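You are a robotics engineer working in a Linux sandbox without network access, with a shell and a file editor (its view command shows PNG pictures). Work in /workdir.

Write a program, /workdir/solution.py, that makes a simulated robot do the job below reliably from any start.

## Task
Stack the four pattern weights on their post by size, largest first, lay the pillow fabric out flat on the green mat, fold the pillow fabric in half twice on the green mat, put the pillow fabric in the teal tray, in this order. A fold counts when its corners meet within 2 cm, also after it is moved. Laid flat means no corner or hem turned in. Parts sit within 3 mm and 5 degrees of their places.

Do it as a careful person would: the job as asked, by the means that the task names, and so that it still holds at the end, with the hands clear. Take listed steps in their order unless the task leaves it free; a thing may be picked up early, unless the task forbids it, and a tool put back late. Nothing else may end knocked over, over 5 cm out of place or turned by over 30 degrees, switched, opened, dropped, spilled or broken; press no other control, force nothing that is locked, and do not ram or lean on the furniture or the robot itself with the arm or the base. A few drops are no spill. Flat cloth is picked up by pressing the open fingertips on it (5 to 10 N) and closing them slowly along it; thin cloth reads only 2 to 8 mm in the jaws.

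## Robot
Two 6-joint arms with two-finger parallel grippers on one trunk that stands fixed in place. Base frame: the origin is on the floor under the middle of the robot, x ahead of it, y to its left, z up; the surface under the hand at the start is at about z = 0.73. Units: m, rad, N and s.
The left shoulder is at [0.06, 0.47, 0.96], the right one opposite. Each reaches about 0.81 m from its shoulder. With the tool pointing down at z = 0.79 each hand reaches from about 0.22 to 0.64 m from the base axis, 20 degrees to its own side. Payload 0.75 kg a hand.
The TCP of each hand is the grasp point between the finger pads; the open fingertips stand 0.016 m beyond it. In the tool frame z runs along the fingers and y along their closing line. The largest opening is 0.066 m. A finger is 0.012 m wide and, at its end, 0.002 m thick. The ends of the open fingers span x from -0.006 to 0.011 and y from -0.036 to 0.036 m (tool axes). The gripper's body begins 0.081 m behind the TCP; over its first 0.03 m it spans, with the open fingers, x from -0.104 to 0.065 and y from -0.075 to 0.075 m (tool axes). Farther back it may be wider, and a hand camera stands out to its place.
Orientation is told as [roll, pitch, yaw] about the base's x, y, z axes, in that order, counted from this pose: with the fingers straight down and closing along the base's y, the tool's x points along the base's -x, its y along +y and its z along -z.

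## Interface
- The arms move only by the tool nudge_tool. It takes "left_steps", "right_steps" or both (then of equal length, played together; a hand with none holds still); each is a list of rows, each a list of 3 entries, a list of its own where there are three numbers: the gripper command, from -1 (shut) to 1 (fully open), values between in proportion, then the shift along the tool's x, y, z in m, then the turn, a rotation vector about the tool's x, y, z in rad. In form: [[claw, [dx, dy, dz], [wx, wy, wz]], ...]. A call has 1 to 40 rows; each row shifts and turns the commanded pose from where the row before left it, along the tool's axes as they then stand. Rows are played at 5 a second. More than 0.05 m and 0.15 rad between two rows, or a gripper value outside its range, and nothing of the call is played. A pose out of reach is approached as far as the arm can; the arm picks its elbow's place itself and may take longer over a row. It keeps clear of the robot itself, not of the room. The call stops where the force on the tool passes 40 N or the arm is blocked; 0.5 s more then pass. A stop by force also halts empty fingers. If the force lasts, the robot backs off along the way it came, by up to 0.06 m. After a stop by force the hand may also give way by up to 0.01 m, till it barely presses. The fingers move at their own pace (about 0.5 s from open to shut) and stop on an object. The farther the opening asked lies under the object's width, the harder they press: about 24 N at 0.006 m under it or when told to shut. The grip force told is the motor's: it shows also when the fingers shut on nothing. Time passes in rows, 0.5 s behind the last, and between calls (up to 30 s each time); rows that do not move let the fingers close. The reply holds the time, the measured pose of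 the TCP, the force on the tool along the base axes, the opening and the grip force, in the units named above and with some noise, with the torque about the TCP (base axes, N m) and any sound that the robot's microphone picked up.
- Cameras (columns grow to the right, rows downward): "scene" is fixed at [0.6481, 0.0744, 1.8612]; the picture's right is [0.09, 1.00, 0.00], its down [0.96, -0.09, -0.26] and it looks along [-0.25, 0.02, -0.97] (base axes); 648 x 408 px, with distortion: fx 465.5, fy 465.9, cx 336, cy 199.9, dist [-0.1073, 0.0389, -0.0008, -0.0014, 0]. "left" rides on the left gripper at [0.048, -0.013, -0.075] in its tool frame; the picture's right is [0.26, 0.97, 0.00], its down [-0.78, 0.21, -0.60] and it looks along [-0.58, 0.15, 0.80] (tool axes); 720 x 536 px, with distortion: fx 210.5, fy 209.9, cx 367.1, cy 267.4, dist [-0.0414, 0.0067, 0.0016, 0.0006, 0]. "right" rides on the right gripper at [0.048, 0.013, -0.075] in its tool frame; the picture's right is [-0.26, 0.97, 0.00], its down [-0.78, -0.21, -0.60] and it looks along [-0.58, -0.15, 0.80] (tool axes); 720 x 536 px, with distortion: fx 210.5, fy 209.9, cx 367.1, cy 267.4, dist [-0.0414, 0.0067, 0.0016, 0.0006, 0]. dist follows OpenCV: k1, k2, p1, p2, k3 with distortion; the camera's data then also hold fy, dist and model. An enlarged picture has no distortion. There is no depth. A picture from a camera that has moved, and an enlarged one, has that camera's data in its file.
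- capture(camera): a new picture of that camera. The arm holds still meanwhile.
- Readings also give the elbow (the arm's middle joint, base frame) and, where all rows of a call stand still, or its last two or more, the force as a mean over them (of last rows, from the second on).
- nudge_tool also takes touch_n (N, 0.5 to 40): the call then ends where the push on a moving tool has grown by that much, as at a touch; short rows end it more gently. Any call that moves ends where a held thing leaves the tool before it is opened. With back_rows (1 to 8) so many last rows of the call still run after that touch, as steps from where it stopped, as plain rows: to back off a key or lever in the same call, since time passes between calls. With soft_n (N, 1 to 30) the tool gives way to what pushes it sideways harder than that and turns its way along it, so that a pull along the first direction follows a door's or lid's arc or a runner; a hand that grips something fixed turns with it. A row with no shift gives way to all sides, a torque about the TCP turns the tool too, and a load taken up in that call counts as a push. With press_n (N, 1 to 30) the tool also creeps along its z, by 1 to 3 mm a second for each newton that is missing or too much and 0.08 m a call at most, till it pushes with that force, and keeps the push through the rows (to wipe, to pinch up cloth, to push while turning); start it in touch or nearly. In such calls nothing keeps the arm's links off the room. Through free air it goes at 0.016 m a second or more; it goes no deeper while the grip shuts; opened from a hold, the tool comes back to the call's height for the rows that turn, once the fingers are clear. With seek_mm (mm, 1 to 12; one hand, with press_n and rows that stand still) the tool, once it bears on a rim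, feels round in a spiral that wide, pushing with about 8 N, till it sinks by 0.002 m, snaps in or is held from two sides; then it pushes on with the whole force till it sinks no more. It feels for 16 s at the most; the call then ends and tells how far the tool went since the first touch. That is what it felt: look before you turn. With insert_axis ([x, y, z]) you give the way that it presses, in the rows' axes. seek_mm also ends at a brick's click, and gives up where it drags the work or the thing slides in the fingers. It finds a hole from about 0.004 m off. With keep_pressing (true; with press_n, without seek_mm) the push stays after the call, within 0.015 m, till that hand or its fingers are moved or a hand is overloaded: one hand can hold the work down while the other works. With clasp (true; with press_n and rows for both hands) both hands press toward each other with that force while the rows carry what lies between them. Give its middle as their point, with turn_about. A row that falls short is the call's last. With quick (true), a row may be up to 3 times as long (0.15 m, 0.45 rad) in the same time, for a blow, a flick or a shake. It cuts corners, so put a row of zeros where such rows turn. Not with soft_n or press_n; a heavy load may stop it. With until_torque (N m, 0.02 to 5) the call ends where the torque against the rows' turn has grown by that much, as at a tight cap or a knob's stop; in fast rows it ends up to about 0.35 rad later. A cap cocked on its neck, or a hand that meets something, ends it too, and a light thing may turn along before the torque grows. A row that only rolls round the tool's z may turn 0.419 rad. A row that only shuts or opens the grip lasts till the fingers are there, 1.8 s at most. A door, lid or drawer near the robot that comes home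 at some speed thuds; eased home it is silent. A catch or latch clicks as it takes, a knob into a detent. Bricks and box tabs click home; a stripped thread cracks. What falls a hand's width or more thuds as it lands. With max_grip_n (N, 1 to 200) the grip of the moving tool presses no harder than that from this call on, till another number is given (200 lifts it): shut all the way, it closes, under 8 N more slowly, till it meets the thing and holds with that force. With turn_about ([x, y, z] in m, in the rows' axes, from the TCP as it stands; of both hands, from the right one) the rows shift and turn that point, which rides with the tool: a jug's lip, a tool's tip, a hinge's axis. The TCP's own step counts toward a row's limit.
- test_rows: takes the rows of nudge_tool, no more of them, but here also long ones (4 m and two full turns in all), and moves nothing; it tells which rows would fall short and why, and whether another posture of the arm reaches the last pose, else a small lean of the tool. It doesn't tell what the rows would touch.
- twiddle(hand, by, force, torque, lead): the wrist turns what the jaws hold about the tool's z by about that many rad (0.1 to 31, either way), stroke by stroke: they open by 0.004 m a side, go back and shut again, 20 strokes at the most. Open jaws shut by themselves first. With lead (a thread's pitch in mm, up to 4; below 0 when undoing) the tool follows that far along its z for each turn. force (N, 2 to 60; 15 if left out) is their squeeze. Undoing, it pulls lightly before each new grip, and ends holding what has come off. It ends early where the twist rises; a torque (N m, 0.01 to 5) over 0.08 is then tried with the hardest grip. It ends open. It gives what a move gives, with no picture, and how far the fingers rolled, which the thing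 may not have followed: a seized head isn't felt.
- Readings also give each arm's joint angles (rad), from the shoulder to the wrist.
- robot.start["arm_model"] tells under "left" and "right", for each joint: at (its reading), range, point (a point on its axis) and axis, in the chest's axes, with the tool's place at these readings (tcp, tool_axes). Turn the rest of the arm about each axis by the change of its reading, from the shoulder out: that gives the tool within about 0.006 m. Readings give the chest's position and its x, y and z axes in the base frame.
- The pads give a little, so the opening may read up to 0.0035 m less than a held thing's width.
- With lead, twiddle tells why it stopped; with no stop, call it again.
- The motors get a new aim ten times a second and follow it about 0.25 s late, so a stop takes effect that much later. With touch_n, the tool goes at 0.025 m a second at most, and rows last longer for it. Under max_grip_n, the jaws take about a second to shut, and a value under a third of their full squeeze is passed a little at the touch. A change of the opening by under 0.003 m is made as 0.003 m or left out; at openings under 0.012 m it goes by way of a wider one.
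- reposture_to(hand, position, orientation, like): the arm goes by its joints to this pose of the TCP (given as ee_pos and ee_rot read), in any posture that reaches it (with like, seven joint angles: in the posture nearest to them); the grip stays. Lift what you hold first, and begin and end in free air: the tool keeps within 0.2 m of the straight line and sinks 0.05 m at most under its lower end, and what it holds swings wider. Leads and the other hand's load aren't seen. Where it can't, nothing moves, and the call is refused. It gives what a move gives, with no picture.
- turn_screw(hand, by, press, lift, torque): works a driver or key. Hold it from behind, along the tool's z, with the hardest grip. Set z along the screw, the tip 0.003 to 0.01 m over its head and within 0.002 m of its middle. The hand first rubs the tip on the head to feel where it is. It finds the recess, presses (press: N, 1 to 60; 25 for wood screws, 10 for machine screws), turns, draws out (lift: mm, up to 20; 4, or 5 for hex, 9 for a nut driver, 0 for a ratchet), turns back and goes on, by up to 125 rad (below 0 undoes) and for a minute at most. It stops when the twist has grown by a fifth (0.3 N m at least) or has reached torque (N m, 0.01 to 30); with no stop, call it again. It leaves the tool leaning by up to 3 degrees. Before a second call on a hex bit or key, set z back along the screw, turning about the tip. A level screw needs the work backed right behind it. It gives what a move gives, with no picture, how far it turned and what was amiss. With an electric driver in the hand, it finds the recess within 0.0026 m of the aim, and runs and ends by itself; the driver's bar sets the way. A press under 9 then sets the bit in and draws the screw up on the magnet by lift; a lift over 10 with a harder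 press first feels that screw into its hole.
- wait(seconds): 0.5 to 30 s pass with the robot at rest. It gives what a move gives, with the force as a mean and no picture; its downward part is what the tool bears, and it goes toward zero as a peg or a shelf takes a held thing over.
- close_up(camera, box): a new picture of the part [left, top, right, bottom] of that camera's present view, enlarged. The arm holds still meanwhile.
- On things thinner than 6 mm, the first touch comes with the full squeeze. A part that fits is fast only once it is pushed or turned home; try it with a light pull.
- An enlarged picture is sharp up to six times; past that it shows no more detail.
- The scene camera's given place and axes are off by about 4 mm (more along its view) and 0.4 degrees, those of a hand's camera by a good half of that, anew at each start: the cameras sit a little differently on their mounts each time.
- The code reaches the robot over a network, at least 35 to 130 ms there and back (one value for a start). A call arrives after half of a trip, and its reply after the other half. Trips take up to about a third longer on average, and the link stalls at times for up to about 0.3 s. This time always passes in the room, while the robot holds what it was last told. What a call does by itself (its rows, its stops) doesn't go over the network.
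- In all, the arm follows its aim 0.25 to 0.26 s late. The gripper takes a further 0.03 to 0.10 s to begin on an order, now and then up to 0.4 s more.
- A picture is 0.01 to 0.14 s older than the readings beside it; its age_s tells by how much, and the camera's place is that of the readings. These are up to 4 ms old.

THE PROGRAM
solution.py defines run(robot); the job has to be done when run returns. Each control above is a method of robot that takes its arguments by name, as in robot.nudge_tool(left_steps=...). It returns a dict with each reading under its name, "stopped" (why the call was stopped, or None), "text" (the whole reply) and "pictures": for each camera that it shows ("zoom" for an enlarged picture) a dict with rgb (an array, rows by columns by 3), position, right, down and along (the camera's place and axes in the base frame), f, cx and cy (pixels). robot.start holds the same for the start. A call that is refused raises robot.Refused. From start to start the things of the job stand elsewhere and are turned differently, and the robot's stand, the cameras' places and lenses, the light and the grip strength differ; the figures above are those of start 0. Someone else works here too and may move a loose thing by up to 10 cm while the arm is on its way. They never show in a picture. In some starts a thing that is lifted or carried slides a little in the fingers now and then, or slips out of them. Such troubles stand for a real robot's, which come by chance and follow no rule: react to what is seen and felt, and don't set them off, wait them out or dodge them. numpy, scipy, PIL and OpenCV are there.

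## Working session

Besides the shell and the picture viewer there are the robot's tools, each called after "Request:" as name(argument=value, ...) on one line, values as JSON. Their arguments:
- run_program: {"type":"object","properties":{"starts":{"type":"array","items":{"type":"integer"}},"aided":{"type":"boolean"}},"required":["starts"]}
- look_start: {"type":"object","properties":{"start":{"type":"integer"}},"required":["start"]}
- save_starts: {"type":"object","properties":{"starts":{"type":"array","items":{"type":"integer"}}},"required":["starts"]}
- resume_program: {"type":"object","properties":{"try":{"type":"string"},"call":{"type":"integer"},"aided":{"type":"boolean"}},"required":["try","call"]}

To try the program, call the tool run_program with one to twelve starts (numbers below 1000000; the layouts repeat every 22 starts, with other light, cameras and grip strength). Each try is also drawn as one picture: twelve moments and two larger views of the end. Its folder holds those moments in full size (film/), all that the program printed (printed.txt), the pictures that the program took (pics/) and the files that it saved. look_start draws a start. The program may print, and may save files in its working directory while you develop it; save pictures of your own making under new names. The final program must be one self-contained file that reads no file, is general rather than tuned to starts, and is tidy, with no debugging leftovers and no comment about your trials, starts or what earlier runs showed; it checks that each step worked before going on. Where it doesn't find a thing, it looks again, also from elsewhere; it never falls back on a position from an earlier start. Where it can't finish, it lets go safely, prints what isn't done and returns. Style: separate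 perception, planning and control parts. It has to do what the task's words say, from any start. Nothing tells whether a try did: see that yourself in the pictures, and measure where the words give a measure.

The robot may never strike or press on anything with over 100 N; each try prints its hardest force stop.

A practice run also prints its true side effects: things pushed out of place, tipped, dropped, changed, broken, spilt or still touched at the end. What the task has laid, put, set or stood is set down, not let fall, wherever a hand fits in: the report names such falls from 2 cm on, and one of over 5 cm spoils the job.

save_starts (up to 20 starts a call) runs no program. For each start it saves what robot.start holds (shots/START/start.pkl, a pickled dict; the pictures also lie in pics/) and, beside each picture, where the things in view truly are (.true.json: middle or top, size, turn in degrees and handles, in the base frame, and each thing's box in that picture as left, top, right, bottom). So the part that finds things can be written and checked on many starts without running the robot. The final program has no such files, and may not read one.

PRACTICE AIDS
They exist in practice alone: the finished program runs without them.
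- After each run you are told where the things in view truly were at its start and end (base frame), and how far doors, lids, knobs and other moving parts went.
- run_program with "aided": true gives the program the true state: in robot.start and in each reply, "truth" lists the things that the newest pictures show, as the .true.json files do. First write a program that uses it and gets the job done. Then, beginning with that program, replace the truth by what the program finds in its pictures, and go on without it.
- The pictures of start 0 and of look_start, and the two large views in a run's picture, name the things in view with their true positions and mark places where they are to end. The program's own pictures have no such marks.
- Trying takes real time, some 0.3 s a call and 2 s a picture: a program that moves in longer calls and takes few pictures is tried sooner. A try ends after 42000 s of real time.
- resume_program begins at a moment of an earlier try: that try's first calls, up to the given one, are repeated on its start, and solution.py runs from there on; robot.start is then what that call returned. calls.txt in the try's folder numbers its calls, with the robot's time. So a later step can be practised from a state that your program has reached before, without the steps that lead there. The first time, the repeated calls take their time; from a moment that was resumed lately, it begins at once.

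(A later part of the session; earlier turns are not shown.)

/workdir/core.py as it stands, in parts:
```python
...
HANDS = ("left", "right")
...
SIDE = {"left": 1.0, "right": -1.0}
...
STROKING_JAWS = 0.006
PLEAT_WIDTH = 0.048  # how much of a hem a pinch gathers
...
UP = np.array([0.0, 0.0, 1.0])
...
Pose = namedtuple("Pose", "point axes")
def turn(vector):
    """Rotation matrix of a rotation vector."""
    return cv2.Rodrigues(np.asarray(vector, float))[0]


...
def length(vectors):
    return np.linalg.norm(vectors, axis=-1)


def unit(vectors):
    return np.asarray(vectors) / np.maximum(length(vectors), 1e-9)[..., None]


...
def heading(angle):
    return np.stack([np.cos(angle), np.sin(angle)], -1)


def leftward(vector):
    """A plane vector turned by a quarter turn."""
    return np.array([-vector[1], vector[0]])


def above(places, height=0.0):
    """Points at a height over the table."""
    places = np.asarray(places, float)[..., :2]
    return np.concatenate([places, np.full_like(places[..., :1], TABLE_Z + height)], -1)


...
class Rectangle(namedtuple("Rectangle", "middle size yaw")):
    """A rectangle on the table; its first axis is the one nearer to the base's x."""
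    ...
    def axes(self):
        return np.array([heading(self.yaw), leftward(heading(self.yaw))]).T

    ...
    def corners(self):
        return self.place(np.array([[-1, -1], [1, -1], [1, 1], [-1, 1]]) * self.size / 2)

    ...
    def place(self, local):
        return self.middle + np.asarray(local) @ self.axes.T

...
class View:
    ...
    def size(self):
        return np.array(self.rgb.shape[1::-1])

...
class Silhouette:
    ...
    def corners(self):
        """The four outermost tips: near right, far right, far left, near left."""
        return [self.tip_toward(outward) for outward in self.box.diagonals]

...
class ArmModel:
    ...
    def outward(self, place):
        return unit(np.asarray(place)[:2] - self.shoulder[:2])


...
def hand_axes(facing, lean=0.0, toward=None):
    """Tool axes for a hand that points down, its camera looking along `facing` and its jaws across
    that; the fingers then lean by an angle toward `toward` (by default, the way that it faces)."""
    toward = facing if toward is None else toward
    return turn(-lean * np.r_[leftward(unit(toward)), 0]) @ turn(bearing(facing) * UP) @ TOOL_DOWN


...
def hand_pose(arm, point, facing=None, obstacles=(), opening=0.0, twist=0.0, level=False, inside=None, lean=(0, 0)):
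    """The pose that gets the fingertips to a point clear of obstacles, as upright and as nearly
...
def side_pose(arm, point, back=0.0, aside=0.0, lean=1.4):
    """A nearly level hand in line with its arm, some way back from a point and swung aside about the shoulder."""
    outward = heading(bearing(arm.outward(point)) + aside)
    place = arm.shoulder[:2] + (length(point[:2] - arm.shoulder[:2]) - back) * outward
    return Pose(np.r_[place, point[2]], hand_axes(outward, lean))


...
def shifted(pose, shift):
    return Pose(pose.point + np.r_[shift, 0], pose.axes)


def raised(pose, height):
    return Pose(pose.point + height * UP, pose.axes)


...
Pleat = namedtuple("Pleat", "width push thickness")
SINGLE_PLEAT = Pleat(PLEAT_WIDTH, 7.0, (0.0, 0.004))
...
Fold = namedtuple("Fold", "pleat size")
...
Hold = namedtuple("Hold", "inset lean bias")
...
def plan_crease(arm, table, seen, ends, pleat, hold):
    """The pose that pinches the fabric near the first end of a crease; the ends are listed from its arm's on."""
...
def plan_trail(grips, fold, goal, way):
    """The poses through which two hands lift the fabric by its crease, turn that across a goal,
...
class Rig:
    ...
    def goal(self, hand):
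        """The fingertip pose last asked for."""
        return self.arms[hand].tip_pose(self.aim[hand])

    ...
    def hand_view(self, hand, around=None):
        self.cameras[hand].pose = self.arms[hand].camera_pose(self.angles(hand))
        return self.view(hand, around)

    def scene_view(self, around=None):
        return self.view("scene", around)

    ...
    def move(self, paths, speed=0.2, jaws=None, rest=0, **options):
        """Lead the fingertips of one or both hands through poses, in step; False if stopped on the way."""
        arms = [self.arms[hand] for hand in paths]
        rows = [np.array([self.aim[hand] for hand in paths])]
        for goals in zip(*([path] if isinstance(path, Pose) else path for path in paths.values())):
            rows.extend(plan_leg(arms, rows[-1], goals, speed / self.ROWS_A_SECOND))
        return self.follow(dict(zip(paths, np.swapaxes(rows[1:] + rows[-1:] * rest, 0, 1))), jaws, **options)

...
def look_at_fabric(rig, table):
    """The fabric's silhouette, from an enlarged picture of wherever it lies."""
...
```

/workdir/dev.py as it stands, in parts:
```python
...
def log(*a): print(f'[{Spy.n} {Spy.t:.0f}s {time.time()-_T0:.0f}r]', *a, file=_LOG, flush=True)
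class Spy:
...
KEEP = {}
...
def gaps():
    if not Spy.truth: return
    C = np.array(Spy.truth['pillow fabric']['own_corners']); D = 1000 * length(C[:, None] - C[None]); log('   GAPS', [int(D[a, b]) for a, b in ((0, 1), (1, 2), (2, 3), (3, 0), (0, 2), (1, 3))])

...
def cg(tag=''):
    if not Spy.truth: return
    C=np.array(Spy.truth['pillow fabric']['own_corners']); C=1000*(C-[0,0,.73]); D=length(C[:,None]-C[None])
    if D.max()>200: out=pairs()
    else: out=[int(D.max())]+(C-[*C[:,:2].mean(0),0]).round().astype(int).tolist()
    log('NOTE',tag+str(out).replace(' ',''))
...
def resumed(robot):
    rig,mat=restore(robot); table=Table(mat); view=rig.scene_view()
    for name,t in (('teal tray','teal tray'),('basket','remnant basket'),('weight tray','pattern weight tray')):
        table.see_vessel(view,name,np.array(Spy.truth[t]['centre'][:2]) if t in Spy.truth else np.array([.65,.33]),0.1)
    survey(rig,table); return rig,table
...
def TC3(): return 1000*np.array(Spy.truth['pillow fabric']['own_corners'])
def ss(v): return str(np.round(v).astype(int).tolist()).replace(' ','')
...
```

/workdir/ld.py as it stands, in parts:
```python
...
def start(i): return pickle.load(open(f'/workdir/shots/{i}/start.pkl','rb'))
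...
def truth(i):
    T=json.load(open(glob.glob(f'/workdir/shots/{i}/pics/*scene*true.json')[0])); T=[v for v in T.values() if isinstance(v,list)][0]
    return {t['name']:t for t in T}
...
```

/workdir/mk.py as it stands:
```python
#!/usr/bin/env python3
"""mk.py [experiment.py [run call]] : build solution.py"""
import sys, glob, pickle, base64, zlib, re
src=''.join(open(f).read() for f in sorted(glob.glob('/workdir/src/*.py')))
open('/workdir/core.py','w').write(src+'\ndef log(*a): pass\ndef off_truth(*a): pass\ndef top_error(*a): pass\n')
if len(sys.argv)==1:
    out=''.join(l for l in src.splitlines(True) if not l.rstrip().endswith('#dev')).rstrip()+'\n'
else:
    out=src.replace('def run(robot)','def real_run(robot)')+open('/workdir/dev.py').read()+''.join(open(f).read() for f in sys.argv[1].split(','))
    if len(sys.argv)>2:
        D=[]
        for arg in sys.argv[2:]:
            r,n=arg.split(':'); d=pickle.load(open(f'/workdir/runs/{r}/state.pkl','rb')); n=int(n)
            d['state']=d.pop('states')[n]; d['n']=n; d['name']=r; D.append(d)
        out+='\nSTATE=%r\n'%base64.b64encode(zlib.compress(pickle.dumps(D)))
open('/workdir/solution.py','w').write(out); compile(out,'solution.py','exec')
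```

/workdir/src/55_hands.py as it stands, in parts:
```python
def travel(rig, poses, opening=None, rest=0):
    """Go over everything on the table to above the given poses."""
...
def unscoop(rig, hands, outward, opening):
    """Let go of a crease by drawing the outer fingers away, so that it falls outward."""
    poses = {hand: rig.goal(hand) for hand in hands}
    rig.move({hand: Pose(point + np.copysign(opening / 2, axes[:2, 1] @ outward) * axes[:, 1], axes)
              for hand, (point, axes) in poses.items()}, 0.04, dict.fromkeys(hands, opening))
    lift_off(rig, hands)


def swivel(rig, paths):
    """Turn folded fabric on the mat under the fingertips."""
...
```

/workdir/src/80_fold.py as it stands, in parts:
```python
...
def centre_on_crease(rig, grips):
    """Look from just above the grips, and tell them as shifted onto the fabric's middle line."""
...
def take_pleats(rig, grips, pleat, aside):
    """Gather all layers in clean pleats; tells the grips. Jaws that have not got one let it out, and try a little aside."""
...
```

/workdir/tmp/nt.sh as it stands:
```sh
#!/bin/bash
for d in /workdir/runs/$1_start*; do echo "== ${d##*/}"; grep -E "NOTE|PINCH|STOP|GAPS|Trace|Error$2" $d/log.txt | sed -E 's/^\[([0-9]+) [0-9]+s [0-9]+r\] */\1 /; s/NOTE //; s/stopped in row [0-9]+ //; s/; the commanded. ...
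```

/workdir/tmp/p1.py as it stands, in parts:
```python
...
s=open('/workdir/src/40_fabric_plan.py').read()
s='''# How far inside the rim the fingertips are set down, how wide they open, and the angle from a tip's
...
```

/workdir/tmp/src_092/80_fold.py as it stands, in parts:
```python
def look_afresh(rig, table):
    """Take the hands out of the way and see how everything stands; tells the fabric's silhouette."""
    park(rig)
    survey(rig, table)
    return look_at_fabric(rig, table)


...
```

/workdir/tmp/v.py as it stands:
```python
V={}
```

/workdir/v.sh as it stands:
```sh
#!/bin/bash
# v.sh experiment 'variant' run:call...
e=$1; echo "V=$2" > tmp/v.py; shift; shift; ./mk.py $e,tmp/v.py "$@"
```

```bash
cd /workdir; grep -n -A22 "def swivel" tmp/src_060/55_hands.py tmp/src_060/80_fold.py 2>/dev/null | cut -c1-200 | head -40; cat >> dev.py <<'EOF'
def halves():
    C=TC3(); j=int(np.argsort(length(C-C[0]))[1]); KEEP['H']=np.array([1 if i in (0,j) else -1 for i in range(4)]); KEEP['L']=np.array([1 if i in (0,4-j) else -1 for i in range(4)])
    KEEP['L']*=1 if KEEP['L']@C[:,2]>0 else -1
def md(tag,r):
    """modes along r (from the crease to the ends) and t (from the first crease to the hems): half, outer-inner, skew"""
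    C=TC3(); r=unit(np.array(r,float)); t=leftward(r); t=t*np.sign(t@(C[:,:2].mean(0)-1000*np.array(Spy.truth['pillow fabric']['centre'][:2])))
    H=KEEP['H']*(1 if KEEP['H']@C[:,2]>0 else -1); M=np.array([H,KEEP['L'],[1,-1,1,-1]])/2
    log('NOTE',tag,int(length(C[:,None]-C[None]).max()),'r'+ss(M@C[:,:2]@r)+'t'+ss(M@C[:,:2]@t)+'z'+ss(C[:,2]-730))
def two(tag):
    C=TC3(); j=np.argsort(length(C-C[0]))[1]; k,l=[i for i in (1,2,3) if i!=j]; log('NOTE',tag,f'0-{j}'+ss(C[0]-C[j])+f'{k}-{l}'+ss(C[k]-C[l]))
EOF
cat > e56.py <<'EOF'
def snap(rig): rig.scene_view(above(np.array([[.45,0],[.46,.01]])))
def main(robot):
    rig,table=resumed(robot); log('NOTE',str(V).replace("'",'').replace(' ','')); seen=look_at_fabric(rig,table); two('')
    if V.get('turn'):
        paths={h:[] for h in HANDS}; lying=seen.box; R=V['turn']
        for share,h in product(np.linspace(0,1,12),HANDS):
            stage=Rectangle((1-share)*lying.middle+share*np.array([0.45,0.02]),None,(1-share)*lying.yaw-share*1.5); place=stage.place((0.0,SIDE[h]*(R+0.003*share)))
            pose,_=hand_pose(rig.arms[h],above(place,0.002),heading(stage.yaw+0.75-0.75*SIDE[h]),table.obstacles,STROKING_JAWS,lean=0.3*rig.arms[h].outward(place)); paths[h].append(raised(pose,0.005*length(pose.axes[2,:2])))
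        swivel(rig,paths); seen=look_afresh(rig,table); two('SW'); log('NOTE at',Spy.n)
    halves(); ends=np.array([c.place for c in seen.corners()])[np.array([(2,3),(0,1)])].mean(1)
    pleat=Pleat(V.get('w',0.066),V.get('push',14.),(0.002,0.02)); fold=Fold(pleat,np.array([seen.box.size[0]/2,0]))
    grips={h:plan_crease(rig.arms[h],table,seen,ends[::int(SIDE[h])],pleat,Hold(i,l,0.)) for h,i,l in zip(HANDS,V['in'],V['lean'])}
    travel(rig,grips,pleat.width); grips=centre_on_crease(rig,grips); grips={h:shifted(g,[b/1000,0]) for (h,g),b in zip(grips.items(),V.get('b',(0,0)))}
    grips=take_pleats(rig,grips,pleat,np.zeros(2)); way=V.get('way',-1); goal=Rectangle(np.array([0.33 if way<0 else 0.53,0.02]),None,0.)
    up,down=plan_trail(grips,fold,goal,way); rig.move(up,speed=0.12,rest=2); snap(rig); cg('up'); [rig.hand_view(h) for h in HANDS]
    rig.move(down,speed=0.12,rest=2); snap(rig); md('down',[-way,0])
    unscoop(rig,HANDS,way*goal.axes[:,0],0.03); look_afresh(rig,table); md('END',[-way,0])
EOF
./v.sh e56.py "{'in':(0.011,0.025),'lean':(0.1,0.5),'b':(0,0)}" 069_start7:169
```

```text
tmp/src_060/55_hands.py:109:def swivel(rig, paths, opening):
tmp/src_060/55_hands.py-110-    """Turn folded fabric on the mat under the fingertips."""
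tmp/src_060/55_hands.py-111-    starts = {hand: path[0] for hand, path in paths.items()}
tmp/src_060/55_hands.py-112-    travel(rig, starts, opening)
tmp/src_060/55_hands.py-113-    press_down(rig, starts, 12.0)
tmp/src_060/55_hands.py-114-    rig.move({hand: [Pose(pose.point + rig.goal(hand).point - path[0].point, pose.axes) for pose in path[1:]]
tmp/src_060/55_hands.py-115-              for hand, path in paths.items()}, speed=0.06)
tmp/src_060/55_hands.py-116-    where(rig)  #dev
tmp/src_060/55_hands.py-117-    lift_off(rig, paths)
tmp/src_060/55_hands.py-118-    rig.move({hand: shifted(rig.goal(hand), -0.08 * rig.arms[hand].outward(path[-1].point)) for hand, path in paths.items()})
tmp/src_060/55_hands.py-119-
tmp/src_060/55_hands.py-120-
tmp/src_060/55_hands.py-121-def stroke(rig, table, strokes, push=PINCH_PUSH):
tmp/src_060/55_hands.py-122-    """Shift the fabric under the fingertips of one or both hands; a stroke tells a place and a shift."""
tmp/src_060/55_hands.py-123-    plans = {hand: plan_stroke(rig.arms[hand], table, *path) for hand, path in strokes.items()}
tmp/src_060/55_hands.py-124-    poses = {hand: pose for hand, (pose, _) in plans.items()}
tmp/src_060/55_hands.py-125-    if max(cost for _, cost in plans.values()) < 10 and travel(rig, poses, STROKING_JAWS):
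tmp/src_060/55_hands.py-126-        press_down(rig, poses, push)
tmp/src_060/55_hands.py-127-        sweep(rig, {hand: rig.tip(hand).point[:2] + shift for hand, (_, shift) in strokes.items()}, STROKING_JAWS)
tmp/src_060/55_hands.py-128-        lift_off(rig, strokes)
tmp/src_060/55_hands.py-129-
tmp/src_060/55_hands.py-130-
```

Request:
resume_program(try="069_start7", call=169, aided=true)

```text
start 7: the program ran to its end; ended at 276 s after 24 calls; force stops 0; side effects: none; picture: runs/099_start7/film.png
truly, at the start (base frame, m): weight post middle [0.573, -0.366, 0.772], turned 131.0 degrees; large pattern weight middle [0.403, -0.447, 0.744], turned -94.0 degrees; medium pattern weight middle [0.324, -0.37, 0.744], turned 111.0 degrees; small pattern weight middle [0.325, -0.443, 0.744], turned 1.0 degrees; tiny pattern weight middle [0.408, -0.371, 0.744], turned -94.0 degrees; pillow fabric middle [0.65, 0.318, 0.753], its own corners [[0.746, 0.395, 0.745], [0.574, 0.422, 0.739], [0.54, 0.251, 0.739], [0.741, 0.222, 0.747]], 27% lying open; green mat top [0.475, -0.025, 0.73], turned 90.0 degrees; fabric tray top [0.394, 0.366, 0.734], turned -94.0 degrees; pattern weight tray middle [0.358, -0.414, 0.736], turned -94.0 degrees; teal tray middle [0.394, 0.366, 0.75], turned -94.0 degrees; remnant basket middle [0.65, 0.315, 0.76], turned -100.0 degrees
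truly, at the end (base frame, m): weight post middle [0.573, -0.366, 0.772], turned 131.0 degrees; large pattern weight middle [0.403, -0.447, 0.744], turned -94.0 degrees; medium pattern weight middle [0.324, -0.37, 0.744], turned 111.0 degrees; small pattern weight middle [0.325, -0.443, 0.744], turned 1.0 degrees; tiny pattern weight middle [0.408, -0.371, 0.744], turned -94.0 degrees; pillow fabric middle [0.387, 0.011, 0.736], its own corners [[0.478, -0.098, 0.731], [0.461, -0.093, 0.732], [0.452, -0.088, 0.731], [0.474, -0.072, 0.732]], 27% lying open; green mat top [0.475, -0.025, 0.73], turned 90.0 degrees; fabric tray top [0.394, 0.366, 0.734], turned -94.0 degrees; teal tray middle [0.394, 0.366, 0.75], turned -94.0 degrees; pattern weight tray middle [0.358, -0.414, 0.736], turned -94.0 degrees
```

```bash
cd /workdir; tmp/nt.sh 099; ./v.sh e56.py "{'turn':0.14,'in':(0.012,0.028),'lean':(0.5,0.55),'b':(0,0)}" 098_start7:156
```

```text
== 099_start7
171 {in:(0.011,0.025),lean:(0.1,0.5),b:(0,0)}|173  0-1[14,-1,-1]2-3[-16,-3,0]|176 axis 0.68 -6 0.04|177 axis 0.87 6 -0.08|181 Pl0.0034|181 Pr0.0034|183 up[32,[5,-12,17],[6,-8,40],[-11,5,18],[1,16,18]]|187 down 26 r[-5,-19,-3]t[-16,5,10]z[1,2,1,2]|193 END 27 r[-6,-20,-2]t[-16,6,10]z[1,2,1,2]|
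```

Request:
resume_program(try="098_start7", call=156, aided=true)

```text
start 7: the program ran to its end; ended at 276 s after 37 calls; force stops 0; side effects: none; picture: runs/100_start7/film.png
truly, at the start (base frame, m): weight post middle [0.573, -0.366, 0.772], turned 131.0 degrees; large pattern weight middle [0.403, -0.447, 0.744], turned -94.0 degrees; medium pattern weight middle [0.324, -0.37, 0.744], turned 111.0 degrees; small pattern weight middle [0.325, -0.443, 0.744], turned 1.0 degrees; tiny pattern weight middle [0.408, -0.371, 0.744], turned -94.0 degrees; pillow fabric middle [0.65, 0.318, 0.753], its own corners [[0.746, 0.395, 0.745], [0.574, 0.422, 0.739], [0.54, 0.251, 0.739], [0.741, 0.222, 0.747]], 27% lying open; green mat top [0.475, -0.025, 0.73], turned 90.0 degrees; fabric tray top [0.394, 0.366, 0.734], turned -94.0 degrees; pattern weight tray middle [0.358, -0.414, 0.736], turned -94.0 degrees; teal tray middle [0.394, 0.366, 0.75], turned -94.0 degrees; remnant basket middle [0.65, 0.315, 0.76], turned -100.0 degrees
truly, at the end (base frame, m): weight post middle [0.573, -0.366, 0.772], turned 131.0 degrees; large pattern weight middle [0.403, -0.447, 0.744], turned -94.0 degrees; medium pattern weight middle [0.324, -0.37, 0.744], turned 111.0 degrees; small pattern weight middle [0.325, -0.443, 0.744], turned 1.0 degrees; tiny pattern weight middle [0.408, -0.371, 0.744], turned -94.0 degrees; pillow fabric middle [0.43, 0.032, 0.737], its own corners [[0.51, 0.073, 0.73], [0.556, 0.068, 0.759], [0.52, -0.07, 0.731], [0.507, -0.092, 0.731]], 33% lying open; green mat top [0.475, -0.025, 0.73], turned 90.0 degrees; fabric tray top [0.394, 0.366, 0.734], turned -94.0 degrees; pattern weight tray middle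 [0.358, -0.414, 0.736], turned -94.0 degrees; teal tray middle [0.394, 0.366, 0.75], turned -94.0 degrees
```

```bash
cd /workdir; tmp/nt.sh 100; cat runs/098_start7/calls.txt | tail -3
```

```text
== 100_start7
158 {turn:0.14,in:(0.012,0.028),lean:(0.5,0.55),b:(0,0)}|160  0-3[-2,-7,-2]1-2[-4,-9,-1]|170 SW 0-3[-7,0,-2]1-2[-10,3,-1]|170 at 170|173 axis 0.82 2 0.04|174 axis 0.69 -3 0.0|177 STOP (left hand): LT|179 Pl0.0038|179 Pr0.0023|181 up[157,[-34,77,1],[38,56,1],[7,-59,34],[-11,-73,44]]|187 down 172 r[30,-22,-16]t[-9,153,-13]z[0,29,1,1]|193 END 169 r[30,-20,-16]t[-8,152,-14]z[0,29,1,1]|
172 243.2 s capture
173 243.4 s close_up
174 243.6 s close_up
```

```bash
cd /workdir; sed -i "s/(0.002,0.02))/(0.0029,0.02))/; s/np.zeros(2)); way/np.array([0,0.004])); way/" e56.py; ./v.sh e56.py "{'w':0.047,'push':12,'in':(0.012,0.028),'lean':(0.5,0.55),'b':(0,0)}" 100_start7:170
```

```text
(no output)
```

Request:
resume_program(try="100_start7", call=170, aided=true)

```text
start 7: the program ran to its end; ended at 288 s after 31 calls; force stops 0; side effects: none; picture: runs/101_start7/film.png
truly, at the start (base frame, m): weight post middle [0.573, -0.366, 0.772], turned 131.0 degrees; large pattern weight middle [0.403, -0.447, 0.744], turned -94.0 degrees; medium pattern weight middle [0.324, -0.37, 0.744], turned 111.0 degrees; small pattern weight middle [0.325, -0.443, 0.744], turned 1.0 degrees; tiny pattern weight middle [0.408, -0.371, 0.744], turned -94.0 degrees; pillow fabric middle [0.65, 0.318, 0.753], its own corners [[0.746, 0.395, 0.745], [0.574, 0.422, 0.739], [0.54, 0.251, 0.739], [0.741, 0.222, 0.747]], 27% lying open; green mat top [0.475, -0.025, 0.73], turned 90.0 degrees; fabric tray top [0.394, 0.366, 0.734], turned -94.0 degrees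; pattern weight tray middle [0.358, -0.414, 0.736], turned -94.0 degrees; teal tray middle [0.394, 0.366, 0.75], turned -94.0 degrees; remnant basket middle [0.65, 0.315, 0.76], turned -100.0 degrees
truly, at the end (base frame, m): weight post middle [0.573, -0.366, 0.772], turned 131.0 degrees; large pattern weight middle [0.403, -0.447, 0.744], turned -94.0 degrees; medium pattern weight middle [0.324, -0.37, 0.744], turned 111.0 degrees; small pattern weight middle [0.325, -0.443, 0.744], turned 1.0 degrees; tiny pattern weight middle [0.408, -0.371, 0.744], turned -94.0 degrees; pillow fabric middle [0.43, 0.003, 0.735], its own corners [[0.539, -0.076, 0.734], [0.541, -0.054, 0.732], [0.539, -0.071, 0.734], [0.516, -0.082, 0.731]], 27% lying open; green mat top [0.475, -0.025, 0.73], turned 90.0 degrees; fabric tray top [0.394, 0.366, 0.734], turned -94.0 degrees; teal tray middle [0.394, 0.366, 0.75], turned -94.0 degrees; pattern weight tray middle [0.358, -0.414, 0.736], turned -94.0 degrees
```

```bash
cd /workdir; tmp/nt.sh 101; R=0.2 python3 tmp/hv.py 101 3 7:171-200
```

```text
== 101_start7
172 {w:0.047,push:12,in:(0.012,0.028),lean:(0.5,0.55),b:(0,0)}|174  0-3[-7,0,-2]1-2[-10,3,-1]|177 axis 0.83 2 0.04|178 axis 0.69 -3 0.04|182 Pl0.0023|182 Pr0.0034|189 Pl0.0034|191 up[49,[0,-5,28],[10,20,32],[13,-3,38],[-22,-11,53]]|195 down 38 r[12,-12,12]t[-18,12,6]z[4,2,4,1]|201 END 37 r[12,-12,10]t[-16,12,6]z[4,2,4,1]|
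```

View /workdir/tmp/a.png

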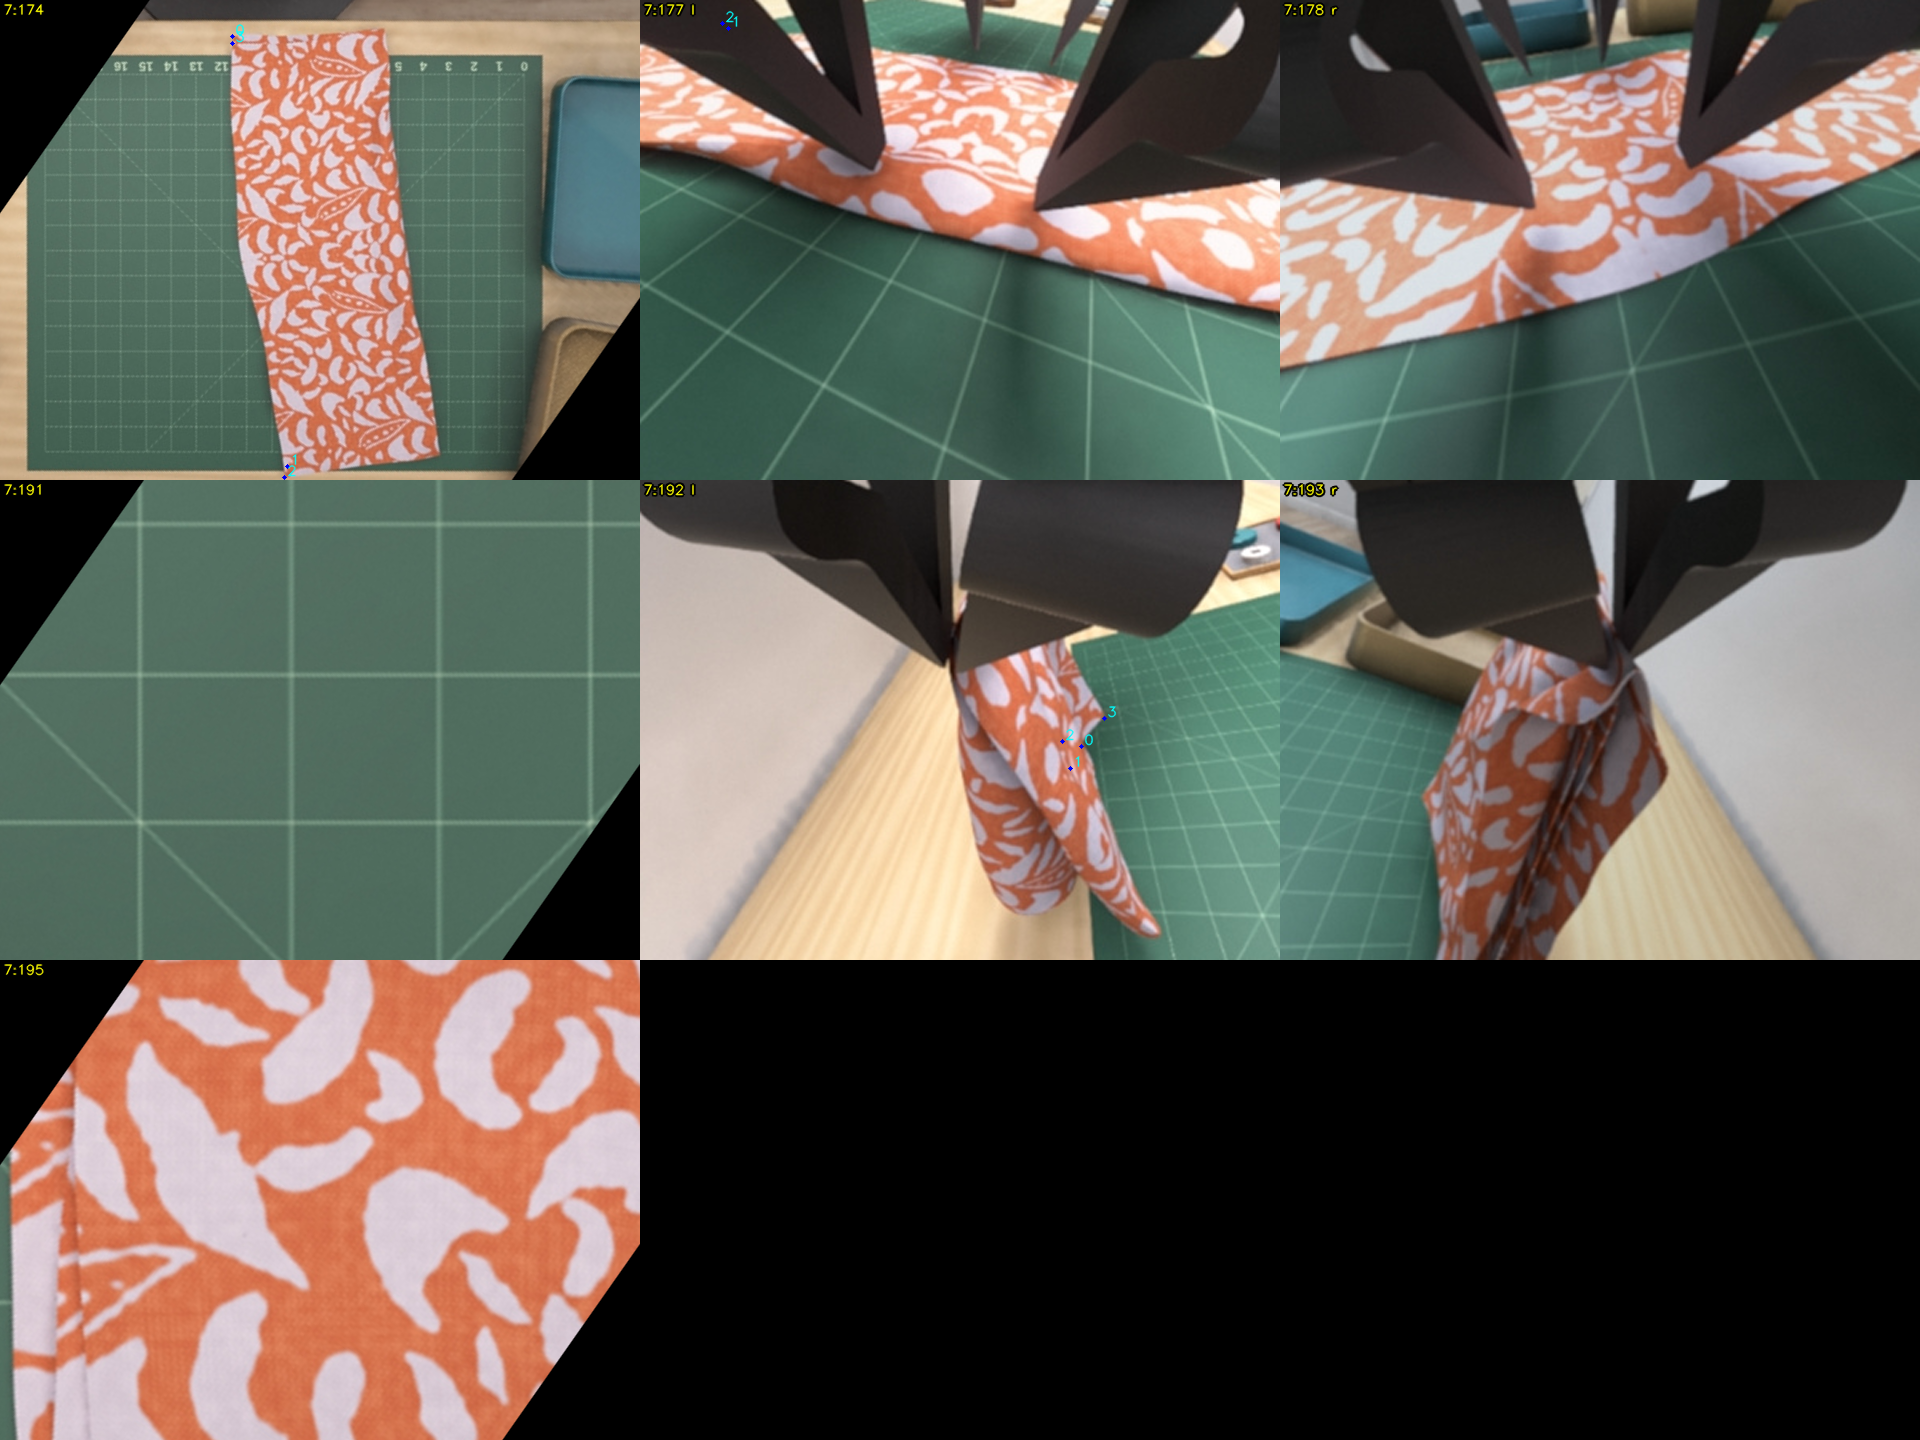

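```bash
cd /workdir; cat src/30_arm.py src/35_reach.py; python3 -c "
import pickle;s=pickle.load(open('shots/7/start.pkl','rb'))
for h in ('left','right'): print([j['range'] for j in s['arm_model'][h]['joints']] if 'joints' in s['arm_model'][h] else s['arm_model'][h])" | cut -c1-600; cat tmp/hv.py
```

```text
# ======================================================================== planning

class ArmModel:
    """One arm's kinematics, both as its motors read and as it truly stands."""

    JOINTS = [0, 1, 3, 4, 5, 6]
    LEAST_ELBOW_BEND = 0.45
    STIFFNESS = np.array([400.0, 400.0, 400.0, 100.0, 100.0, 10.0])  # N m / rad
    # Expected size of each error: joint zeros, sag per lever, base shift and turn, camera shift and turn.
    ERROR_SIZES = np.repeat([0.015, 0.05, 0.02, 0.01, 0.015, 0.002, 0.003], [3, 3, 6, 3, 3, 3, 3])

    def __init__(self, told, chest):
        self.zero = np.array(told["at"])[self.JOINTS]
        self.limits = np.array(told["range"])[self.JOINTS].T + [[0.025], [-0.025]]
        self.limits[0, 2] = self.LEAST_ELBOW_BEND
        self.pivots = chest.point + np.array(told["point"])[self.JOINTS] @ chest.axes.T
        self.spindles = unit(np.array(told["axis"])[self.JOINTS] @ chest.axes.T)
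        self.tool = Pose(chest.point + chest.axes @ told["tcp"],
                         turn(turn_vector(chest.axes @ np.array(told["tool_axes"]).T)))
        self.shoulder = self.pivots[1]
        self.hand_length = length(self.tool.point - self.pivots[4]) + FINGERTIP[2]
        self.errors = np.zeros(len(self.ERROR_SIZES))
        self.mount = None
        self.sightings = []

    def chain(self, angles):
        """The TCP as the motors read it, with each joint's pivot and axis."""
        axes, shift, pivots, spindles = np.eye(3), np.zeros(3), [], []
        for pivot, spindle, angle in zip(self.pivots, self.spindles, angles - self.zero):
            pivots.append(axes @ pivot + shift)
            spindles.append(axes @ spindle)
            axes = axes @ turn(spindle * angle)
            shift = pivots[-1] - axes @ pivot
        return Pose(axes @ self.tool.point + shift, axes @ self.tool.axes), np.array(pivots), np.array(spindles)

    def read_pose(self, angles):
        return self.chain(angles)[0]

    def tip_pose(self, angles, errors=None):
        """The true pose of the point between the fingertips."""
        errors = self.errors if errors is None else errors
        tool, pivots, spindles = self.chain(angles)
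        arms = (tool.point + pivots[4]) / 2 - pivots
        levers = spindles[:, 1] * arms[:, 0] - spindles[:, 0] * arms[:, 1]
        tool = self.read_pose(angles + errors[:6] + errors[6:12] * levers)
        base = turn(errors[15:18])
        tip = tool.point + tool.axes @ FINGERTIP
        return Pose(self.shoulder + errors[12:15] + base @ (tip - self.shoulder), base @ tool.axes)

    def camera_pose(self, angles, errors=None):
        errors = self.errors if errors is None else errors
        tip = self.tip_pose(angles, errors)
        return Pose(tip.point + tip.axes @ (self.mount.point + errors[18:21]),
                    tip.axes @ turn(errors[21:]) @ self.mount.axes)

    def calibrate(self, angles, camera):
        """Add one true pose of the hand's camera, and fit the errors to all poses so far."""
        self.sightings.append((angles, camera))

        def misfit(scaled):
            parts = [scaled]
            for posture, seen in self.sightings:
                model = self.camera_pose(posture, scaled * self.ERROR_SIZES)
                miss = np.r_[(model.point - seen.point) / 3e-4, turn_vector(model.axes @ seen.axes.T) / 1e-3]
                parts.append(miss / (1 + miss @ miss / 25) ** 0.25)
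            return np.concatenate(parts)

        fit = least_squares(misfit, self.errors / self.ERROR_SIZES, method="lm", ftol=1e-4)
        self.errors = fit.x * self.ERROR_SIZES

    def solve(self, goal, seed, forward=None, ease=0.004):
        """Joint angles near the seed that bring the fingertips to a pose, and how far they miss it.

        The ease trades a little of the hand's lean for a quiet forearm where the wrist is straight."""
        forward = forward or self.tip_pose
        angles = np.array(seed, float)
        weights = np.repeat([1.0, 0.1], 3)
        roll = ease * np.eye(6)[3]
        for _ in range(40):
            pose = forward(angles)
            miss = weights * np.r_[goal.point - pose.point, turn_vector(goal.axes @ pose.axes.T)]
            _, pivots, spindles = self.chain(angles)
            slopes = np.vstack([weights[:, None] * np.c_[np.cross(spindles, pose.point - pivots), spindles].T, roll])
            for _ in range(2):
                step = np.linalg.solve(slopes.T @ slopes + 1e-5 * np.eye(6), slopes.T @ np.r_[miss, -roll @ angles])
                slopes[:, np.where(step > 0, angles >= self.limits[1], angles <= self.limits[0])] = 0
            moved = np.clip(angles + step * min(1, 0.4 / max(np.abs(step).max(), 1e-9)), *self.limits)
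            if np.abs(moved - angles).max() < 1e-4:
                break
            angles = moved
        return angles, float(length(miss))

    def pressing(self, pose, seed, push):
        """The pose to aim at, so that the soft joints press the fingertips straight down where they stand."""
        angles = self.solve(pose, seed)[0]
        _, pivots, spindles = self.chain(angles)
        return self.tip_pose(angles - push * np.cross(spindles, pose.point - pivots)[:, 2] / self.STIFFNESS)

    def overreach(self, point, axes):
        """By how much the wrist would have to go beyond its reach."""
        lowest = self.limits[1, 1] - 0.025
        stretched = [(lowest, bend) for bend in np.linspace(1.7, 0.7, 6)] + [(lowest - k / 6, 0.7) for k in range(1, 8)]
        tips = [self.tip_pose(np.array([bearing(self.outward(point)), lift, bend, 0, 0.5, 0])) for lift, bend in stretched]
        farthest = np.array([tip.point - self.hand_length * tip.axes[:, 2] for tip in tips]) - self.shoulder
        wrist = point - self.hand_length * axes[..., 2] - self.shoulder
        return length(wrist[..., :2]) - np.interp(wrist[..., 2], farthest[:, 2], length(farthest[:, :2]))

    def within(self, place, radius):
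        """A place, drawn in toward the shoulder if it lies farther out than a radius."""
        return self.shoulder[:2] + self.outward(place) * min(radius, length(place[:2] - self.shoulder[:2]))

    def outward(self, place):
        return unit(np.asarray(place)[:2] - self.shoulder[:2])


def plan_leg(arms, angles, goals, stride):
    """Rows of joint angles that lead arms straight to their goals, in step.

    The rows lie closer together where the big joints would turn too fast to keep up with each other."""
    legs = [(arm.tip_pose(start), goal) for arm, start, goal in zip(arms, angles, goals)]
    count = max(max(length(end.point - begin.point) / stride, length(turn_vector(begin.axes.T @ end.axes)) / 0.125, 1)
                for begin, end in legs)
    rows = [angles]
    for share in np.linspace(0, 1, int(count + 1.95))[1:]:
        rows.append([arm.solve(blend(*leg, share), seed)[0] for arm, leg, seed in zip(arms, legs, rows[-1])])
    clock = np.r_[0, np.cumsum(np.maximum(np.abs(np.diff(rows, axis=0))[..., :3].max((1, 2)) / 0.14, 1))]
    return interp1d(clock, rows, axis=0)(np.linspace(0, clock[-1], int(clock[-1] + 1.8))[1:])


def hand_axes(facing, lean=0.0, toward=None):
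    """Tool axes for a hand that points down, its camera looking along `facing` and its jaws across
    that; the fingers then lean by an angle toward `toward` (by default, the way that it faces)."""
    toward = facing if toward is None else toward
    return turn(-lean * np.r_[leftward(unit(toward)), 0]) @ turn(bearing(facing) * UP) @ TOOL_DOWN


def hand_shape(opening):
    """Points on the outside of a hand, from the point between its fingertips, in tool axes."""
    halves = [(0.005 + 0.38 * back, opening / 2 + 0.002 + 0.42 * back, back) for back in np.linspace(0, 0.063, 8)]
    halves += [(0.022, 0.076, 0.09), (0.022, 0.05, 0.09), (0.0, 0.076, 0.09), (0.035, 0.035, 0.19)]
    points = [(a * x, b * y, -back) for x, y, back in halves for a, b in product((-1, 1), repeat=2)]
    camera_and_mount = [(0.04, 0.089), (0.06, 0.089), (-0.075, 0.122), (-0.105, 0.11), (-0.118, 0.135)]
    return np.array(points + [(x, y, -back) for x, back in camera_and_mount for y in (-0.024, 0, 0.024)])


def clearance(obstacles, points, inside=None):
    """How far points lie from the nearest obstacle; the one given as `inside` is hollow."""
    least = np.full(points.shape[:-1], 1.0)
    for obstacle in obstacles:
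        aside = obstacle.outline.depth(points) * (1 if obstacle is inside else -1)
        least = np.minimum(least, np.maximum(aside, points[..., 2] - TABLE_Z - obstacle.height))
    return least


def hand_pose(arm, point, facing=None, obstacles=(), opening=0.0, twist=0.0, level=False, inside=None, lean=(0, 0)):
    """The pose that gets the fingertips to a point clear of obstacles, as upright and as nearly
    facing a given way as can be; also what that costs, which is over 10 if it cannot be done.

    twist: how far the hand may be turned from that way.  level: both fingertips at one height.
    lean: the way that the fingers had best point, as long as their angle from upright."""
    outward = arm.outward(point)
    wanted = bearing(outward if facing is None else facing)
    leans = np.arange(-0.6, 1.5, 0.06)
    turns, ahead, aside = (part.ravel() for part in np.meshgrid(
        np.linspace(-twist, twist, 1 + 2 * int(twist / 0.1)), leans, [0.0] if level else np.linspace(-0.48, 0.48, 9)))
    toward = heading(wanted + turns) if level else outward[None]
    toward = toward * np.where(toward @ outward < 0, -1, 1)[:, None]
    tilts = ahead[:, None] * toward[:, ::-1] * [1, -1] + aside[:, None] * toward
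    axes = (Rotation.from_rotvec(np.c_[tilts, np.zeros(len(tilts))])
            * Rotation.from_rotvec((wanted + turns)[:, None] * UP)).as_matrix() @ TOOL_DOWN
    shape = hand_shape(opening)
    body = point + shape @ axes.transpose(0, 2, 1)
    over_table = (body[..., 2] - TABLE_Z)[:, shape[:, 2] < -0.05].min(1)
    gap = np.minimum(clearance(obstacles, body, inside).min(1), over_table)
    short = arm.overreach(point, axes)
    cost = (turns ** 2 + length(tilts + leftward(lean)) ** 2 + 6000 * np.maximum(0.018 - gap, 0) ** 2
            + 10 * (gap < 0) + (short > 0) * (20 + 1000 * short))
    best = np.argmin(cost)
    return Pose(np.asarray(point, float), axes[best]), cost[best]


def reaching(arm, point, facing=None):
    """An easy pose in free air."""
    return hand_pose(arm, point, facing)[0]


def side_pose(arm, point, back=0.0, aside=0.0, lean=1.4):
    """A nearly level hand in line with its arm, some way back from a point and swung aside about the shoulder."""
    outward = heading(bearing(arm.outward(point)) + aside)
    place = arm.shoulder[:2] + (length(point[:2] - arm.shoulder[:2]) - back) * outward
    return Pose(np.r_[place, point[2]], hand_axes(outward, lean))


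def facing_of(pose):
    """The way that a hand would face if it were stood upright."""
    return unit(leftward(-pose.axes[:2, 1]) - pose.axes[:2, 0])


def shifted(pose, shift):
    return Pose(pose.point + np.r_[shift, 0], pose.axes)


def raised(pose, height):
    return Pose(pose.point + height * UP, pose.axes)


{'at': [0.91228, 0.31503, 0.0, 1.31999, 0.00035, 1.52245, 0.9074], 'range': [[-3.05433, 3.05433], [-1.81514, 1.22173], [0.0, 0.0], [0.03491, 3.10669], [-3.05433, 3.05433], [-1.8326, 2.19911], [-3.05433, 3.05433]], 'point': [[0.06, 0.47, -0.0481], [0.06, 0.47, 0.0], [0.06, 0.47, 0.0], [0.1515, 0.3517, 0.2668], [0.2737, 0.1938, 0.2539], [0.3347, 0.1149, 0.2475], [0.3337, 0.1162, 0.1428]], 'axis': [[0.0, 0.0, -1.0], [0.7909, 0.6119, 0.0], [0.0, 0.0, 0.0], [0.7909, 0.6119, 0.0], [-0.6107, 0.7893, 0.0642], [0.7909, 0.612, -0.0003], [0.01, -0.0124, 0.9999]], 'slides': [False, False, False, False, Fa
{'at': [0.71995, 0.1782, 0.0, 1.56399, 0.00035, 1.41529, 0.71524], 'range': [[-3.05433, 3.05433], [-1.81514, 1.22173], [0.0, 0.0], [0.03491, 3.10669], [-3.05433, 3.05433], [-1.8326, 2.19911], [-3.05433, 3.05433]], 'point': [[0.06, -0.47, -0.048], [0.06, -0.47, 0.0], [0.06, -0.47, 0.0], [0.144, -0.3963, 0.2847], [0.2922, -0.2664, 0.2506], [0.3663, -0.2014, 0.2335], [0.365, -0.2025, 0.1288]], 'axis': [[0.0, 0.0, 1.0], [-0.6593, 0.7519, 0.0], [0.0, 0.0, 0.0], [-0.6593, 0.7519, 0.0], [0.7409, 0.6496, -0.1705], [-0.6593, 0.7519, 0.0003], [-0.0121, -0.0102, -0.9999]], 'slides': [False, False, False,
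import sys; sys.path.insert(0,'/workdir')
from ld import *
# hv.py NNN cols start:a-b,...  hand views (upright crop) and zoomed scene views, with true corners
ims=[];lab=[]; cols=int(sys.argv[2]); w=1920//cols; R=float(os.environ.get('R',0.13))
for a in sys.argv[3:]:
    *rr,s,ns=a.split(':'); sys.argv[1]=(rr or [sys.argv[1]])[0]; r=glob.glob(f'/workdir/runs/{sys.argv[1]}_start{s}')+glob.glob(f'/workdir/runs/{sys.argv[1]}_start{s}_*'); r=os.path.basename(r[0]); K=state(r)['keep']; V=views(r)
    for n in ns.split(','):
        a,b=map(int,(n.split('-')*2)[:2])
        for v in V:
            if not a<=v.n<=b or (not v.hand and v.focal[0]<560): continue
            f=v.truth.get('pillow fabric'); C=np.array(f['own_corners'])+K['off'] if f else []
            if v.hand:
                im=v.rgb.copy(); Q=[np.ravel(v.pixels(c)) for c in C]
                if np.any(v.distortion): im=im[40:340,170:570]; Q=[q-[170,40] for q in Q]
                Q=[(np.array(im.shape[1::-1])-1-q)*w/im.shape[1] for q in Q]; im=cv2.resize(im[::-1,::-1],(w,w*im.shape[0]//im.shape[1]),interpolation=cv2.INTER_CUBIC)
            else:
                mid=hit_level(v.pose.point,v.rays(np.array([v.rgb.shape[1::-1]])/2))[0]; span=min(R*2,abs(v.pose.point[2]-.73)*v.rgb.shape[0]/2/v.focal[0]*1.15)
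                t=TopView(v,mid,span,2*span/w); im=t.rgb[w//8:-w//8-1,:w].copy(); Q=[((hit_level(v.pose.point,(c-v.pose.point)[None])[0]-t.origin)/t.step)[::-1]-[0,w//8] for c in C]
            for k,(q,c) in enumerate(zip(Q,C)):
                q=tuple(int(x) for x in np.clip(q,-999,9999)); cv2.circle(im,q,2,(0,0,255),-1); cv2.putText(im,f'{k}',(q[0]+3,q[1]-2),0,0.45,(0,255,255),1,cv2.LINE_AA)
            ims.append(im); lab.append(f'{s}:{v.n} {(v.hand or " ")[0]}')
sheet(ims,cols,labels=lab)
```

```bash
cd /workdir; cat > e57.py <<'EOF'
def shot(rig,tag,hand='right'):
    rig.scene_view(above(np.array([[.3,-.2],[.55,.25]]))); C=TC3(); mv=KEEP['mv']; st=KEEP['st']; o=1000*np.r_[KEEP['off'][:2],-.73]
    log('NOTE',tag,'mv',ss(C[mv[0]]+o),ss(C[mv[1]]-C[mv[0]]),'st',ss(C[st[0]]+o),ss(C[st[1]]-C[st[0]]))
    if hand: rig.hand_view(hand)
def first(rig,table):
    seen=look_at_fabric(rig,table); gaps()
    ends=np.array([c.place for c in seen.corners()])[np.array([(2,3),(0,1)])].mean(1)
    grips={h:plan_crease(rig.arms[h],table,seen,ends[::int(SIDE[h])],SINGLE_PLEAT,Hold(V.get('in',0.022),0.0,0.0)) for h in HANDS}
    g=grips['left']; rig.move({'left':Pose(rig.goal('left').point,hand_axes(heading(0.3)))}); grips['left']=Pose(g.point,turn(np.pi*UP)@g.axes)
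    F1=Fold(SINGLE_PLEAT,np.array([0.155,0.435])); goal=Rectangle(np.array(V.get('at',[0.35,0.0])),None,V.get('yaw',-0.25))
    travel(rig,grips,PLEAT_WIDTH); grips=take_pleats(rig,centre_on_crease(rig,grips),SINGLE_PLEAT,np.zeros(2))
    up,down=plan_trail(grips,F1,goal,-1); rig.move(up,speed=0.12,rest=2); rig.move(down,speed=0.12,rest=2)
    unscoop(rig,['right'],-goal.axes[:,0],0.03); rig.scene_view(); C=TC3(); k=np.argsort(-C[:,1]); KEEP.update(mv=sorted(k[:2]),st=sorted(k[2:]),goal=tuple(goal))
    rig.move({'right':raised(rig.goal('right'),0.1)}); rig.move({'right':side_pose(rig.arms['right'],above([0.42,-0.2],0.13),0.05,0,1.2)},jaws={'right':0.066}); shot(rig,'F1'); log('NOTE at',Spy.n)
def main(robot):
    rig,table=resumed(robot); log('NOTE',str(V).replace("'",'').replace(' ',''))
    if 'goal' not in KEEP: first(rig,table)
    goal=Rectangle(*KEEP['goal'])
    for x,y,z,a in V['poses']:
        rig.move({'left':Pose(above(goal.place((x,y)),z),hand_axes(heading(goal.yaw+np.pi/2-a)))},speed=0.12,rest=4); shot(rig,f'{x},{y},{z},{a}')
EOF
./v.sh e57.py "{'poses':[(0.03,0.17,0.09,0),(0.08,0.12,0.18,0.3),(0.08,0.02,0.21,1.5),(0.08,-0.06,0.19,2.4),(0.08,-0.1,0.16,3.0),(0.0,-0.1,0.16,3.1)]}" 069_start7:134
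```

```text
(no output)
```

Request:
resume_program(try="069_start7", call=134, aided=true)

```text
start 7: the program ran to its end; ended at 240 s after 40 calls; force stops 0; side effects: pillow fabric is still touched; picture: runs/102_start7/film.png
truly, at the start (base frame, m): weight post middle [0.573, -0.366, 0.772], turned 131.0 degrees; large pattern weight middle [0.403, -0.447, 0.744], turned -94.0 degrees; medium pattern weight middle [0.324, -0.37, 0.744], turned 111.0 degrees; small pattern weight middle [0.325, -0.443, 0.744], turned 1.0 degrees; tiny pattern weight middle [0.408, -0.371, 0.744], turned -94.0 degrees; pillow fabric middle [0.65, 0.318, 0.753], its own corners [[0.746, 0.395, 0.745], [0.574, 0.422, 0.739], [0.54, 0.251, 0.739], [0.741, 0.222, 0.747]], 27% lying open; green mat top [0.475, -0.025, 0.73], turned 90.0 degrees; fabric tray top [0.394, 0.366, 0.734], turned -94.0 degrees; pattern weight tray middle [0.358, -0.414, 0.736], turned -94.0 degrees; teal tray middle [0.394, 0.366, 0.75], turned -94.0 degrees; remnant basket middle [0.65, 0.315, 0.76], turned -100.0 degrees
truly, at the end (base frame, m): weight post middle [0.573, -0.366, 0.772], turned 131.0 degrees; large pattern weight middle [0.403, -0.447, 0.744], turned -94.0 degrees; medium pattern weight middle [0.324, -0.37, 0.744], turned 111.0 degrees; small pattern weight middle [0.325, -0.443, 0.744], turned 1.0 degrees; tiny pattern weight middle [0.408, -0.371, 0.744], turned -94.0 degrees; pillow fabric middle [0.383, -0.104, 0.762], its own corners [[0.433, -0.264, 0.731], [0.308, -0.136, 0.751], [0.273, -0.135, 0.76], [0.439, -0.256, 0.732]], 29% lying open; green mat top [0.475, -0.025, 0.73], turned 90.0 degrees; fabric tray top [0.394, 0.366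, 0.734], turned -94.0 degrees; pattern weight tray middle [0.358, -0.414, 0.736], turned -94.0 degrees
```

```bash
cd /workdir; tmp/nt.sh 102; R=0.14 python3 tmp/hv.py 102 4 7:150-200
```

```text
== 102_start7
136 {poses:[(0.03,0.17,0.09,0),(0.08,0.12,0.18,0.3),(0.08,0.02,0.21,1.5),(0.08,-0.06,0.19,2.4),(0.08,-0.1,0.16,3.0),(0.0,-0.1,0.16,3.1)]}|138 GAPS [430, 312, 435, 308, 535, 529]|142 axis 0.91 1 0.0|143 axis 0.87 -1 -0.04|146 Pl0.0023|146 Pr0.0023|153 STOP None|154 F1 mv [532,170,1] [5,10,0] st [425,-255,1] [6,7,1]|155 at 155|157 0.03,0.17,0.09,0 mv [523,171,9] [7,10,1] st [425,-255,1] [6,7,1]|161 0.08,0.12,0.18,0.3 mv [425,140,45] [31,14,3] st [425,-255,1] [6,8,1]|164 0.08,0.02,0.21,1.5 mv [454,64,74] [13,1,18] st [425,-255,1] [6,8,1]|167 0.08,-0.06,0.19,2.4 mv [472,-85,59] [-6,-36,12] st [425,-255,1] [6,8,1]|170 0.08,-0.1,0.16,3.0 mv [385,-147,17] [7,-27,10] st [425,-255,1] [6,7,1]|173 0.0,-0.1,0.16,3.1 mv [300,-127,21] [-35,2,8] st [425,-255,1] [6,8,1]|
```

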